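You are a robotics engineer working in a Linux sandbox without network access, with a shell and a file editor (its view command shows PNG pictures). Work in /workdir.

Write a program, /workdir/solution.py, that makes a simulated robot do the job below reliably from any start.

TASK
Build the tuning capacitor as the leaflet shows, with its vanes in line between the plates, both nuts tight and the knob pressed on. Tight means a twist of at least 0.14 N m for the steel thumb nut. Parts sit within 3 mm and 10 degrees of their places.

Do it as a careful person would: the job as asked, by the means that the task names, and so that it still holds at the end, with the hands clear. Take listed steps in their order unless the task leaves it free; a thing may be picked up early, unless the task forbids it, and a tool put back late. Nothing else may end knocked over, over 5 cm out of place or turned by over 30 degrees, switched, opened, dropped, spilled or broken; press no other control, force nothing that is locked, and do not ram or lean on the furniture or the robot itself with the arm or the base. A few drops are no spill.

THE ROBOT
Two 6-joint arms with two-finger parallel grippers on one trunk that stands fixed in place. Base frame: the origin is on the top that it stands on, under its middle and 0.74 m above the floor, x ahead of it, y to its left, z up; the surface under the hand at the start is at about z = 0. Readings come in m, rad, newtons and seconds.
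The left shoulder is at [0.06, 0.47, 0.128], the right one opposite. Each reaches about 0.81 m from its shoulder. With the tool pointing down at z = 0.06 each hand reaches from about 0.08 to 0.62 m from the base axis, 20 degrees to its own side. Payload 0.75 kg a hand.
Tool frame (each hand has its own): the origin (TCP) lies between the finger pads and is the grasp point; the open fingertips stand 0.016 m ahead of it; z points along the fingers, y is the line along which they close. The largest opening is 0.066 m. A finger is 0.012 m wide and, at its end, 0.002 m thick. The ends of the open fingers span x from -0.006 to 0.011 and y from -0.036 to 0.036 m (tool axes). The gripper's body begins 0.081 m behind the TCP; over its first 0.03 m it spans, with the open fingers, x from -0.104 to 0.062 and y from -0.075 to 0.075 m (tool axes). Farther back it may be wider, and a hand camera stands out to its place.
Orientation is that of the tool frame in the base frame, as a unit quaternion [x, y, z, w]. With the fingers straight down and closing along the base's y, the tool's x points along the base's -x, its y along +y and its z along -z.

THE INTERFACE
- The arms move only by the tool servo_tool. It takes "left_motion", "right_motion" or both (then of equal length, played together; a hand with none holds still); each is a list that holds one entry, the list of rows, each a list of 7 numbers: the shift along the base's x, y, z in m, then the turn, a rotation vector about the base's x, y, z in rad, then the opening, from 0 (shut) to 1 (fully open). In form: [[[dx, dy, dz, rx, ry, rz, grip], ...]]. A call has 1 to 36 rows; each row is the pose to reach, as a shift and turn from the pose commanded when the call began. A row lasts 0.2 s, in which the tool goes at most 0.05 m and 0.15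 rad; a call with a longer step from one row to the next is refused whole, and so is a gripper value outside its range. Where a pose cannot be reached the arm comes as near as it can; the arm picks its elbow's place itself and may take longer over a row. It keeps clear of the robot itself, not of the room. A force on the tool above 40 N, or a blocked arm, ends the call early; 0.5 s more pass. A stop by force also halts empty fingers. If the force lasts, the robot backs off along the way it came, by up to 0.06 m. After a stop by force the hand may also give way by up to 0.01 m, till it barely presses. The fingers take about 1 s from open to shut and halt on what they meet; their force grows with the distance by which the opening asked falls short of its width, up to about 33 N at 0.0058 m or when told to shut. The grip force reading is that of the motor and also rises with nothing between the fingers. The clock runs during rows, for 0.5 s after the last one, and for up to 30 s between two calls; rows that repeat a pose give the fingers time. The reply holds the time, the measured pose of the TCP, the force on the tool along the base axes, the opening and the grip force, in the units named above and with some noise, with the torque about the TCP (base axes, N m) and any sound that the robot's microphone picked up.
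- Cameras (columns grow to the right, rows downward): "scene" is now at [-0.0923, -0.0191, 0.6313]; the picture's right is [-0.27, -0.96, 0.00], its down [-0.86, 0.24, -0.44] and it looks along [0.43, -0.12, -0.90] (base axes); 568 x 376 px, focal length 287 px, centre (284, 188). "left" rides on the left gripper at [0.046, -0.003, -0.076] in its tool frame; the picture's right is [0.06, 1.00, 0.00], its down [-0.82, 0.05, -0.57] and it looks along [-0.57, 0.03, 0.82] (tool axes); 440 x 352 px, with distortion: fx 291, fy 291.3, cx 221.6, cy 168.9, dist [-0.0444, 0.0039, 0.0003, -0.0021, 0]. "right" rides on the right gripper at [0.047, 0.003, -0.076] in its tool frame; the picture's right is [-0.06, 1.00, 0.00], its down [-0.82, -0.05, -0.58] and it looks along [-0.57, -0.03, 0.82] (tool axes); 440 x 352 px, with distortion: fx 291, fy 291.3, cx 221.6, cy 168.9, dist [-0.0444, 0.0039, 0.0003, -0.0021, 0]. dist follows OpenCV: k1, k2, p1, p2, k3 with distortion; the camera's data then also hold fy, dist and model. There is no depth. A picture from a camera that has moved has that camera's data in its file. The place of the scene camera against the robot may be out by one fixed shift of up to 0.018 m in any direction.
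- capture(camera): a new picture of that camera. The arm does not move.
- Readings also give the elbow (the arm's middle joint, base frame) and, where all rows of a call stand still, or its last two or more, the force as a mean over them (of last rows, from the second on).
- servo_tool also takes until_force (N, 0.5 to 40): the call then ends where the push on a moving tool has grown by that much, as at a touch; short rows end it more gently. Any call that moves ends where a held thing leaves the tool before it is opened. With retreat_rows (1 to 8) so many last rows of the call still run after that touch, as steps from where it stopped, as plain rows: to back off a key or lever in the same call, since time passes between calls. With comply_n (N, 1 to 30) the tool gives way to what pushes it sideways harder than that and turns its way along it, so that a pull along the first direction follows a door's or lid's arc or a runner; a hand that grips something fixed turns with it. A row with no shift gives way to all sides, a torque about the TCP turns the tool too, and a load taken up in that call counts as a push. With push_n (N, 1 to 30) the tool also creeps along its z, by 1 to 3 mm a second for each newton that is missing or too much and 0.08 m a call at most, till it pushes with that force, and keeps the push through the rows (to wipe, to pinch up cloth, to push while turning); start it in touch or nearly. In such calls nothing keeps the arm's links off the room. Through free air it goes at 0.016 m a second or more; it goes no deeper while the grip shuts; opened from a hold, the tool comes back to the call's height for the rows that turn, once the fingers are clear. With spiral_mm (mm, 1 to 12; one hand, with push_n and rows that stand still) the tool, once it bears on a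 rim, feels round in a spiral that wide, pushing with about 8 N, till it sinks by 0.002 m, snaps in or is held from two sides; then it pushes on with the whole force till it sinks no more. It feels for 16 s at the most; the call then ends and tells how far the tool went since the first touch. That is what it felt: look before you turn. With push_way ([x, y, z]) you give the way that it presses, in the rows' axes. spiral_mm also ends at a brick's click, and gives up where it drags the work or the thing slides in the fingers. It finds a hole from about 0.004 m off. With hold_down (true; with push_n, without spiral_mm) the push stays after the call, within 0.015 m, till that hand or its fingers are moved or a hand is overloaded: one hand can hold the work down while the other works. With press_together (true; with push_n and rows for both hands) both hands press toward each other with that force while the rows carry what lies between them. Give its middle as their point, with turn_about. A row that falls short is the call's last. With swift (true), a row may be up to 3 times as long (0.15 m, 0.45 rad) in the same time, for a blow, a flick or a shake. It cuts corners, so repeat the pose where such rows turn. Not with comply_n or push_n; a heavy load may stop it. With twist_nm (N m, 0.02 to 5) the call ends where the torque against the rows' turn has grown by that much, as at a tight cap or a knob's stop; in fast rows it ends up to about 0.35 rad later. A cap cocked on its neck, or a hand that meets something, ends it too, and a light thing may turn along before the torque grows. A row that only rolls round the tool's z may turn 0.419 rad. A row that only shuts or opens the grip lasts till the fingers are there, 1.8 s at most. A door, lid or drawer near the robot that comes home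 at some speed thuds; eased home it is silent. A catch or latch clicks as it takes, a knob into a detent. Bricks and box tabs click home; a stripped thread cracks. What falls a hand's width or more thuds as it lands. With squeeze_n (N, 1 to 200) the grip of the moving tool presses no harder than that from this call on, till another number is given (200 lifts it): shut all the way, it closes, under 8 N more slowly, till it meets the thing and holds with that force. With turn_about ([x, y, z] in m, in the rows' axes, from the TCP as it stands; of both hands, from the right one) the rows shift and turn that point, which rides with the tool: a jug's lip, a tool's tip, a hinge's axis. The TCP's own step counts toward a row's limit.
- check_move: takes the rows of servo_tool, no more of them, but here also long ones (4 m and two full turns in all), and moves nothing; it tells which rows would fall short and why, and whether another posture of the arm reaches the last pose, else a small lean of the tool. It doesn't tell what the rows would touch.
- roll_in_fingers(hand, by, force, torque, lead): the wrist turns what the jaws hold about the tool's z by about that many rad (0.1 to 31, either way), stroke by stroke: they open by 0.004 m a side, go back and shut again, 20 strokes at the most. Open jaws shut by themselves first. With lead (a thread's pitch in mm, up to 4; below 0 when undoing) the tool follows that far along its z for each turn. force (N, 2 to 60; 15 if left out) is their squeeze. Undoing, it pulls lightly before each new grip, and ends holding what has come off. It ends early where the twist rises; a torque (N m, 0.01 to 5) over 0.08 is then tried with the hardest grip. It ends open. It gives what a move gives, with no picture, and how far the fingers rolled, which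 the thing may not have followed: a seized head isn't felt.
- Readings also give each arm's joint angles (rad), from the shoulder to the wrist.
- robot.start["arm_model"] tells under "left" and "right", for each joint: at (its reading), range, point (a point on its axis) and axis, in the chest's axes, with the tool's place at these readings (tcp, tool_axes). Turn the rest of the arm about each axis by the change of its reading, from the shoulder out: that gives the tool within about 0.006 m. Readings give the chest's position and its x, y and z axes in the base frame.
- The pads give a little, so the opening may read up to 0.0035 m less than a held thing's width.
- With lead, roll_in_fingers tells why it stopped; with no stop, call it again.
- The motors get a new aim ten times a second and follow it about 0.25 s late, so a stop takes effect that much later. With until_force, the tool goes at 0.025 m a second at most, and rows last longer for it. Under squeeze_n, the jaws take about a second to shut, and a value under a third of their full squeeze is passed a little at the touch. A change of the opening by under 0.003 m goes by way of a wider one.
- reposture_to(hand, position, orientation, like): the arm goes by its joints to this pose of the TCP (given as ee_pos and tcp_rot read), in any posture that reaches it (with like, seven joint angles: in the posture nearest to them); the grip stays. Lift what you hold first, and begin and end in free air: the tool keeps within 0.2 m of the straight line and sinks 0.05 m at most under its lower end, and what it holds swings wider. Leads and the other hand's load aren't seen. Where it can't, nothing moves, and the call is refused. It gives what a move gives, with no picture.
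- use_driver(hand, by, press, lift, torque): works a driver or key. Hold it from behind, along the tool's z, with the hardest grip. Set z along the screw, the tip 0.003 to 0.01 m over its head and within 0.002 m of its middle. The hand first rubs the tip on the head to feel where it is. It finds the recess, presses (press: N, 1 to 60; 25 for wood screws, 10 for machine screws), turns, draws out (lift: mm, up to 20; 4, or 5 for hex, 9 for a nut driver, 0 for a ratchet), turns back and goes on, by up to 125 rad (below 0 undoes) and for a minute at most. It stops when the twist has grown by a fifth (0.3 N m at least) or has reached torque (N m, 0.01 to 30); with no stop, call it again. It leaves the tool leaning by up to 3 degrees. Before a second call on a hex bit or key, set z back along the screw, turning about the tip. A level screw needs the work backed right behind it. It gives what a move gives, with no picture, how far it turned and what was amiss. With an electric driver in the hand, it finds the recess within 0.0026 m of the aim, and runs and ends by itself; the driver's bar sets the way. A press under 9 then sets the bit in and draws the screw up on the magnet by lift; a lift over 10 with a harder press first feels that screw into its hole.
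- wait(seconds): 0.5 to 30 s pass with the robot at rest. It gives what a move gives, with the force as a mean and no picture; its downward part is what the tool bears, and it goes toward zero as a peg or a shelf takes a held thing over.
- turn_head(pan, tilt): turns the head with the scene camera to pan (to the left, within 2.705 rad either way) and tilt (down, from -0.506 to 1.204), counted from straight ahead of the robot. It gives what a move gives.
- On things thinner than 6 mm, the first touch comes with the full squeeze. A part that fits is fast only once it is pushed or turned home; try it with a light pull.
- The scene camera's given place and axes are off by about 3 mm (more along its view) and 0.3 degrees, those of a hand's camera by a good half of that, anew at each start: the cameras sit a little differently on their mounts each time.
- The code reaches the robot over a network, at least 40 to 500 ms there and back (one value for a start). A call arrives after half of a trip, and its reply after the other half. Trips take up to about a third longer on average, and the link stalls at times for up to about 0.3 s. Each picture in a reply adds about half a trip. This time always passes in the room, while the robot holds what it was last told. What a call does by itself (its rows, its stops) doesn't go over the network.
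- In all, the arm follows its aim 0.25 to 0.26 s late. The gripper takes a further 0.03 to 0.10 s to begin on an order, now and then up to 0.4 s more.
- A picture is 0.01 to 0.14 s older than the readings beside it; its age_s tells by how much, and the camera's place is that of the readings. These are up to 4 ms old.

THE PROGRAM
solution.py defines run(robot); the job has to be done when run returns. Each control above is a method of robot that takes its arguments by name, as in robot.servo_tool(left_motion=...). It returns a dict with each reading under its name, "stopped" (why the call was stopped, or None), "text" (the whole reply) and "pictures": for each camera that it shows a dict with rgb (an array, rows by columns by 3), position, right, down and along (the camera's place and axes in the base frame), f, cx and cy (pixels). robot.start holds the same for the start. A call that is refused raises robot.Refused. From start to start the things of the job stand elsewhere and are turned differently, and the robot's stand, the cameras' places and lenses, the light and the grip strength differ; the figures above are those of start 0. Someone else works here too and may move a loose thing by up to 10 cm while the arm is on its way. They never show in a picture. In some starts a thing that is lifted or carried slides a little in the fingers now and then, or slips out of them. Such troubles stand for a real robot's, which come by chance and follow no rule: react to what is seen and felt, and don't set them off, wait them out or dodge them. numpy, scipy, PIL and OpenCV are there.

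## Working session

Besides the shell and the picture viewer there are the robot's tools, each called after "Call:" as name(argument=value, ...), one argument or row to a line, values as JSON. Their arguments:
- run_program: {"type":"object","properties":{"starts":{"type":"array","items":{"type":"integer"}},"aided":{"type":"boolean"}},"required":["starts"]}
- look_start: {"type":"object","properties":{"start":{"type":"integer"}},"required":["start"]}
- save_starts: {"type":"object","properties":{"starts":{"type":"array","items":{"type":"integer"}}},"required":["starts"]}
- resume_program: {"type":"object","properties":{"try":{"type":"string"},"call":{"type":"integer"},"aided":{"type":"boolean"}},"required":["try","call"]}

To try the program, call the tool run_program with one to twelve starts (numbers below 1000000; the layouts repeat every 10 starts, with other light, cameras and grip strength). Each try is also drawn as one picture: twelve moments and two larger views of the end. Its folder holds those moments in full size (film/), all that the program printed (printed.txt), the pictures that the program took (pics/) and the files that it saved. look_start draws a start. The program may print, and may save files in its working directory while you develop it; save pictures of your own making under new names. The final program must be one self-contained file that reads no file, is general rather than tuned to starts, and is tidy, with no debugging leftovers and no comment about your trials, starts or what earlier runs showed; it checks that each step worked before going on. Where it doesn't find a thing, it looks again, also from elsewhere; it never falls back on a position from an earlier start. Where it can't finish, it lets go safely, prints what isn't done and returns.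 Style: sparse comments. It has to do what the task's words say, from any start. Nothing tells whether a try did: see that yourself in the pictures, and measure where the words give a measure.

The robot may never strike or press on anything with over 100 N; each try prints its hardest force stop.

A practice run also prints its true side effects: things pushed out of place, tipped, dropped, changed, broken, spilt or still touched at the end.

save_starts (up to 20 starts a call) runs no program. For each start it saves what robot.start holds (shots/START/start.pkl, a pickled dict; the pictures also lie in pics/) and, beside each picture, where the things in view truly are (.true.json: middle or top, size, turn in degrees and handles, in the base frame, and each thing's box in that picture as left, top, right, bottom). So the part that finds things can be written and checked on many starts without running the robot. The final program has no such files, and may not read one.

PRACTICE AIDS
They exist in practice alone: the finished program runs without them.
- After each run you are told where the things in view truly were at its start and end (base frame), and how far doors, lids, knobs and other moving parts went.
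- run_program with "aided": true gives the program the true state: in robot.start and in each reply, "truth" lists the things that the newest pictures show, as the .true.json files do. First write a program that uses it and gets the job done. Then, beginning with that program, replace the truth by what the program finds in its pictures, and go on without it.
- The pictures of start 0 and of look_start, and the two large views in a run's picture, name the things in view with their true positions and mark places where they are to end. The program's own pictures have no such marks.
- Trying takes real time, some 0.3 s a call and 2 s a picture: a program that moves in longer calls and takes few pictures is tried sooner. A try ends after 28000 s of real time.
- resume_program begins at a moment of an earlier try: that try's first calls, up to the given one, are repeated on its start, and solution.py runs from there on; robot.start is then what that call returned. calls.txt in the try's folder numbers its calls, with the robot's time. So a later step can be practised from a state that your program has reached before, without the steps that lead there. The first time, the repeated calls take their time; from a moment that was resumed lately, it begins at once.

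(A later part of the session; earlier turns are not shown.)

View /tmp/m1.png

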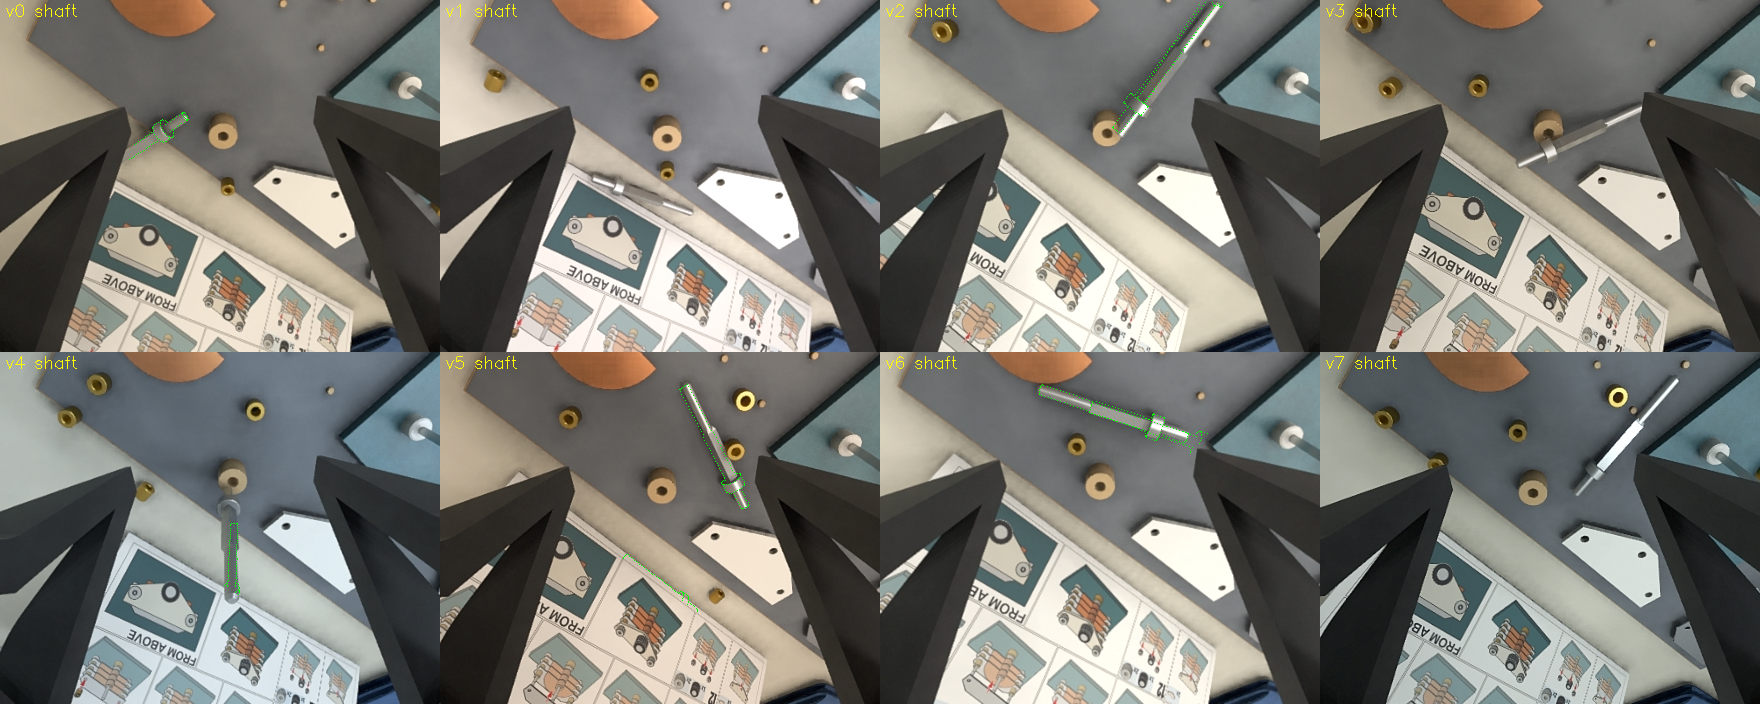

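View /tmp/m.png

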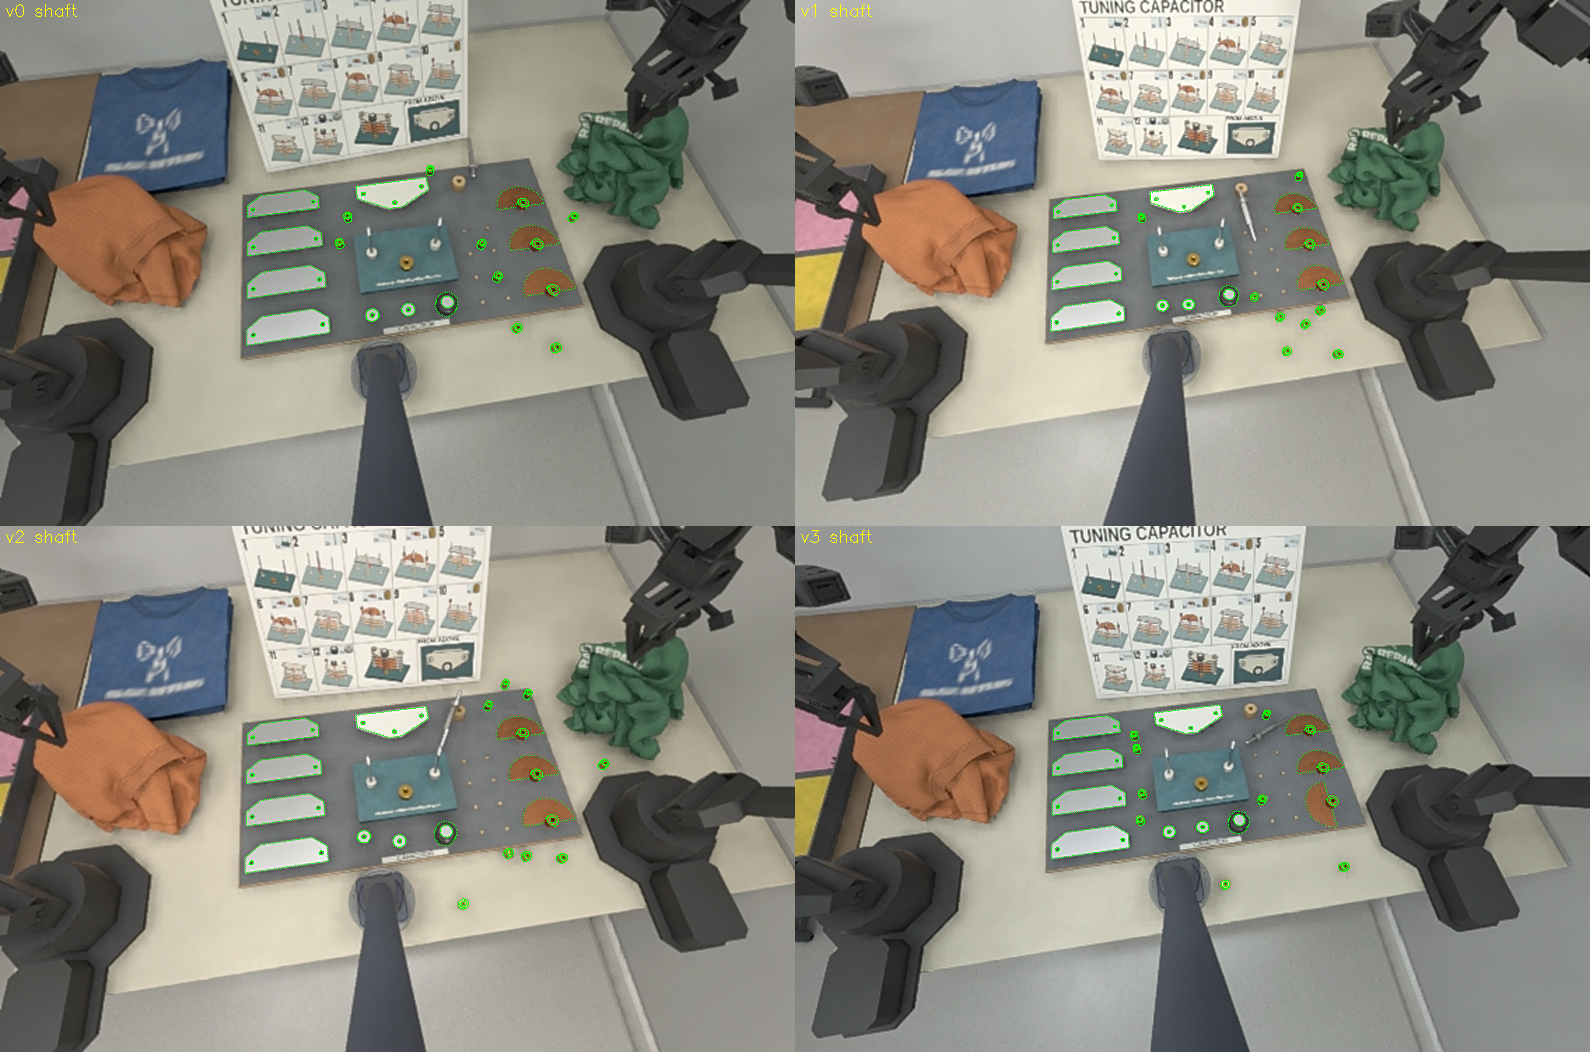

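```bash
cd /workdir; for s in 23 24 25 26 27 28 29; do python3 dev/events.py 017 $s | grep -vE "INJECT|thud|jaws 0|slipped|PICKED|0 shaft" | cut -c1-150; done; awk '/STEP 19/{p=1} p' runs/017_start26/printed.txt | grep -E "sighted|confirm|approach|grasp|seek|Stuck|Trouble|FAILED|INJECT|STEP" | cut -c1-170
```

```text
== 23
            aside 0.0
  1 plate   [129 247s] NOTE seek plate [106.49 178.92]
  1 plate   [139 287s] confirm v41 0.45 z 15.6 None NOTE unconfirmed
  2 vane    [183 378s] refine v52 0.03 n97 [ 92.78 -301.1 8.81] b
  2 vane    [183 378s] NOTE grasp failed
  3 sleeve  [269 550s] NOTE seek sleeve [181.6 45.74]
  19 knob   [325 654s] NOTE seek knob [ 101.17 -119.41]
  17 nut    [385 764s] NOTE seek nut [111.49 -3.61]
  16 end plate [424 855s] approach v108 left [334.66 139.9 22.05] None
  16 end plate [454 925s] NOTE seek end plate [327.07 -62.85]
== 24
            aside 0.0
  1 plate   [98 249s] NOTE seek plate [ 94.86 180.35]
  1 plate   [108 295s] confirm v33 0.46 z 16.6 None NOTE unconfirmed
  2 vane    [164 402s] NOTE seek vane [ 88.81 -284.15]
  3 sleeve  [218 508s] NOTE seek sleeve [ 334.07 -252.18]
  19 knob   [273 608s] NOTE seek knob [ 92.13 -118.77]
  17 nut    [330 711s] NOTE seek nut [103.22 19.8 ]
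  16 end plate [386 824s] NOTE seek end plate [317.32 -61.67]
== 25
            aside 0.01
  1 plate   [154 304s] NOTE seek plate [ 84.8 185.07]
  2 vane    [216 412s] NOTE seek vane [ 95.05 -294.94]
  3 sleeve  [271 512s] NOTE seek sleeve [ 321.49 -137.51]
  19 knob   [329 610s] NOTE seek knob [ 93.63 -122.09]
  17 nut    [386 707s] NOTE seek nut [101. 10.85]
  16 end plate [445 814s] NOTE seek end plate [324.56 -61.71]
== 26
            aside 0.02
  1 plate   [109 241s] NOTE seek plate [ 81.96 153.65]
  2 vane    [174 351s] NOTE seek vane [ 84.62 -278.99]
  3 sleeve  [233 456s] NOTE seek sleeve [105.68 58.35]
  3 sleeve  [257 520s] NOTE grasp failed
  19 knob   [317 638s] NOTE seek knob [ 114.63 -125.15]
  19 knob   [322 676s] NOTE seek knob [196.33 -64.89]
  17 nut    [361 753s] NOTE seek nut [ 83.08 -36.53]
  16 end plate [416 858s] NOTE seek end plate [355.59 -28.31]
  16 end plate [431 941s] NOTE seek end plate [196.33 -64.89]
== 27
            aside 0.0
  1 plate   [109 260s] NOTE seek plate [104.46 178.7 ]
  2 vane    [167 366s] NOTE seek vane [ 95.94 -290.08]
  3 sleeve  [211 453s] NOTE grasp failed
  3 sleeve  [244 527s] NOTE seek sleeve [317.96 23.69]
  19 knob   [320 679s] NOTE seek knob [ 99.02 -119.12]
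  17 nut    [375 781s] NOTE seek nut [110. 14.44]
  16 end plate [433 891s] NOTE seek end plate [324.78 -62.48]
  16 end plate [446 944s] confirm v111 0.46 z 6.1 None NOTE unconfirmed
== 28
            aside 0.0
  1 plate   [112 254s] NOTE seek plate [ 97.3 179.41]
  1 plate   [122 297s] confirm v37 0.46 z 12.7 None NOTE unconfirmed
  2 vane    [182 408s] NOTE seek vane [ 109.52 -295.6 ]
  3 sleeve  [242 520s] NOTE seek sleeve [129.9 56.01]
  19 knob   [301 626s] NOTE seek knob [ 98.21 -115.83]
  17 nut    [355 721s] NOTE seek nut [95.59 6.87]
  16 end plate [413 831s] NOTE seek end plate [323.15 -59.46]
  16 end plate [423 881s] approach v106 right [370.65 -62. 18.74] ('end plate', (1.0), ([332.87, -60.38, 18.54]), 0)
== 29
            aside 0.01
  1 plate   [109 268s] NOTE seek plate [ 95.6 188.69]
  2 vane    [151 354s] refine v42 0.04 n97 [ 85.97 -300.83 8.33] b
  2 vane    [151 354s] NOTE grasp failed
  3 sleeve  [240 530s] NOTE seek sleeve [ 240.16 -209.87]
  19 knob   [297 634s] NOTE seek knob [ 93.91 -123.36]
  17 nut    [352 735s] NOTE seek nut [90.8 10.5]
  16 end plate [410 848s] NOTE seek end plate [323.09 -57.16]
[287 596s] STEP 19 knob
[292 609s]   sighted v73 knob(99,-118,9,1.00)
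[295 611s]   confirm v74 0.97 z 8.6 knob(99,-119,8,0.98) tilt 0.0 
[295 611s]   approach v74 right [ 100.34 -119.95    8.89] ('knob', np.float32(0.98), array([  99.72, -119.05,    8.62]), 0)
[296 611s]   grasp right knob(99,-119,8,0.98) yaw -30 lean 0
[310 626s] NOTE INJECT drop knob [ 113.   -124.32  151.22]
[317 638s] NOTE seek knob [ 114.63 -125.15]
[320 672s]   sighted v79
[322 676s] NOTE seek knob [196.33 -64.89]
[325 710s]   sighted v81
[325 710s] NOTE seek knob [142.25  -0.05]
[328 712s]   sighted v82
[328 712s] NOTE seek knob [ 142.25 -132.05]
[331 716s]   sighted v83
NOTE FAILED step 19
    yield self.seek(kind, place)
    if n > 4: raise Stuck('dev: too many seeks')
<run_path>.Stuck: dev: too many seeks
[331 716s] STEP 17 nut
[335 722s]   sighted v84 nut(101,6,8,1.00)
[338 725s]   confirm v85 0.90 z 9.7 nut(101,7,8,0.92) tilt 0.0 
[338 725s]   approach v85 right [100.18   5.38   8.89] ('nut', np.float32(0.92), array([101.65,   7.38,   8.42]), 0)
[339 725s]   grasp right nut(101,7,8,0.92) yaw 30 lean 0
[354 743s] NOTE INJECT drop nut [ 84.   -36.03 146.69]
[361 753s] NOTE seek nut [ 83.08 -36.53]
[364 787s]   sighted v90 nut(100,-52,8,0.90) lying nut(61,-77,0,0.78) lying nut(61,74,8,0.78)
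[368 796s]   sighted v91 nut(100,-53,8,0.88)
[371 799s]   confirm v92 0.98 z 7.0 nut(100,-54,8,0.97) tilt 0.0 
[371 799s]   approach v92 right [100.8  -52.44   8.58] ('nut', np.float32(0.97), array([100.16, -54.1 ,   8.29]), 0)
[372 799s]   grasp right nut(100,-54,8,0.97) yaw -30 lean 0
[389 822s] STEP 16 end plate
[393 830s]   sighted v97 end plate(337,-66,17,1.00)
[396 833s]   confirm v98 1.00 z 17.2 end plate(337,-66,17,1.00) tilt 0.0 
[396 833s]   approach v98 right [335.75 -65.26  19.6 ] ('end plate', np.float32(1.0), array([337.73, -66.97,  17.39]), 0)
[397 833s]   grasp right end plate(337,-66,17,1.00) yaw 90 lean 0
[409 846s] NOTE INJECT drop end plate [365.54 -29.71 150.83]
[416 858s] NOTE seek end plate [355.59 -28.31]
[419 892s]   sighted v103 end plate(365,-29,13,0.99)
[425 932s]   sighted v105
[428 938s]   sighted v106 end plate(365,-29,13,0.99)
[431 941s]   confirm v107 0.96 z 13.0 end plate(365,-29,13,0.96) tilt 16.2 
[431 941s]   approach v107 right [361.99 -27.63  15.97] ('end plate', np.float32(0.96), array([365.72, -29.36,  13.05]), 0)
[431 941s] NOTE seek end plate [196.33 -64.89]
[434 945s]   sighted v108 end plate(94,-113,22,0.53)
[434 945s] NOTE seek end plate [142.25  -0.05]
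[437 949s]   sighted v109 end plate(50,94,9,0.56)
[437 949s] NOTE seek end plate [ 142.25 -132.05]
[440 956s]   sighted v110
NOTE FAILED step 16
    yield self.seek(kind, place)
    if n > 4: raise Stuck('dev: too many seeks')
<run_path>.Stuck: dev: too many seeks
```

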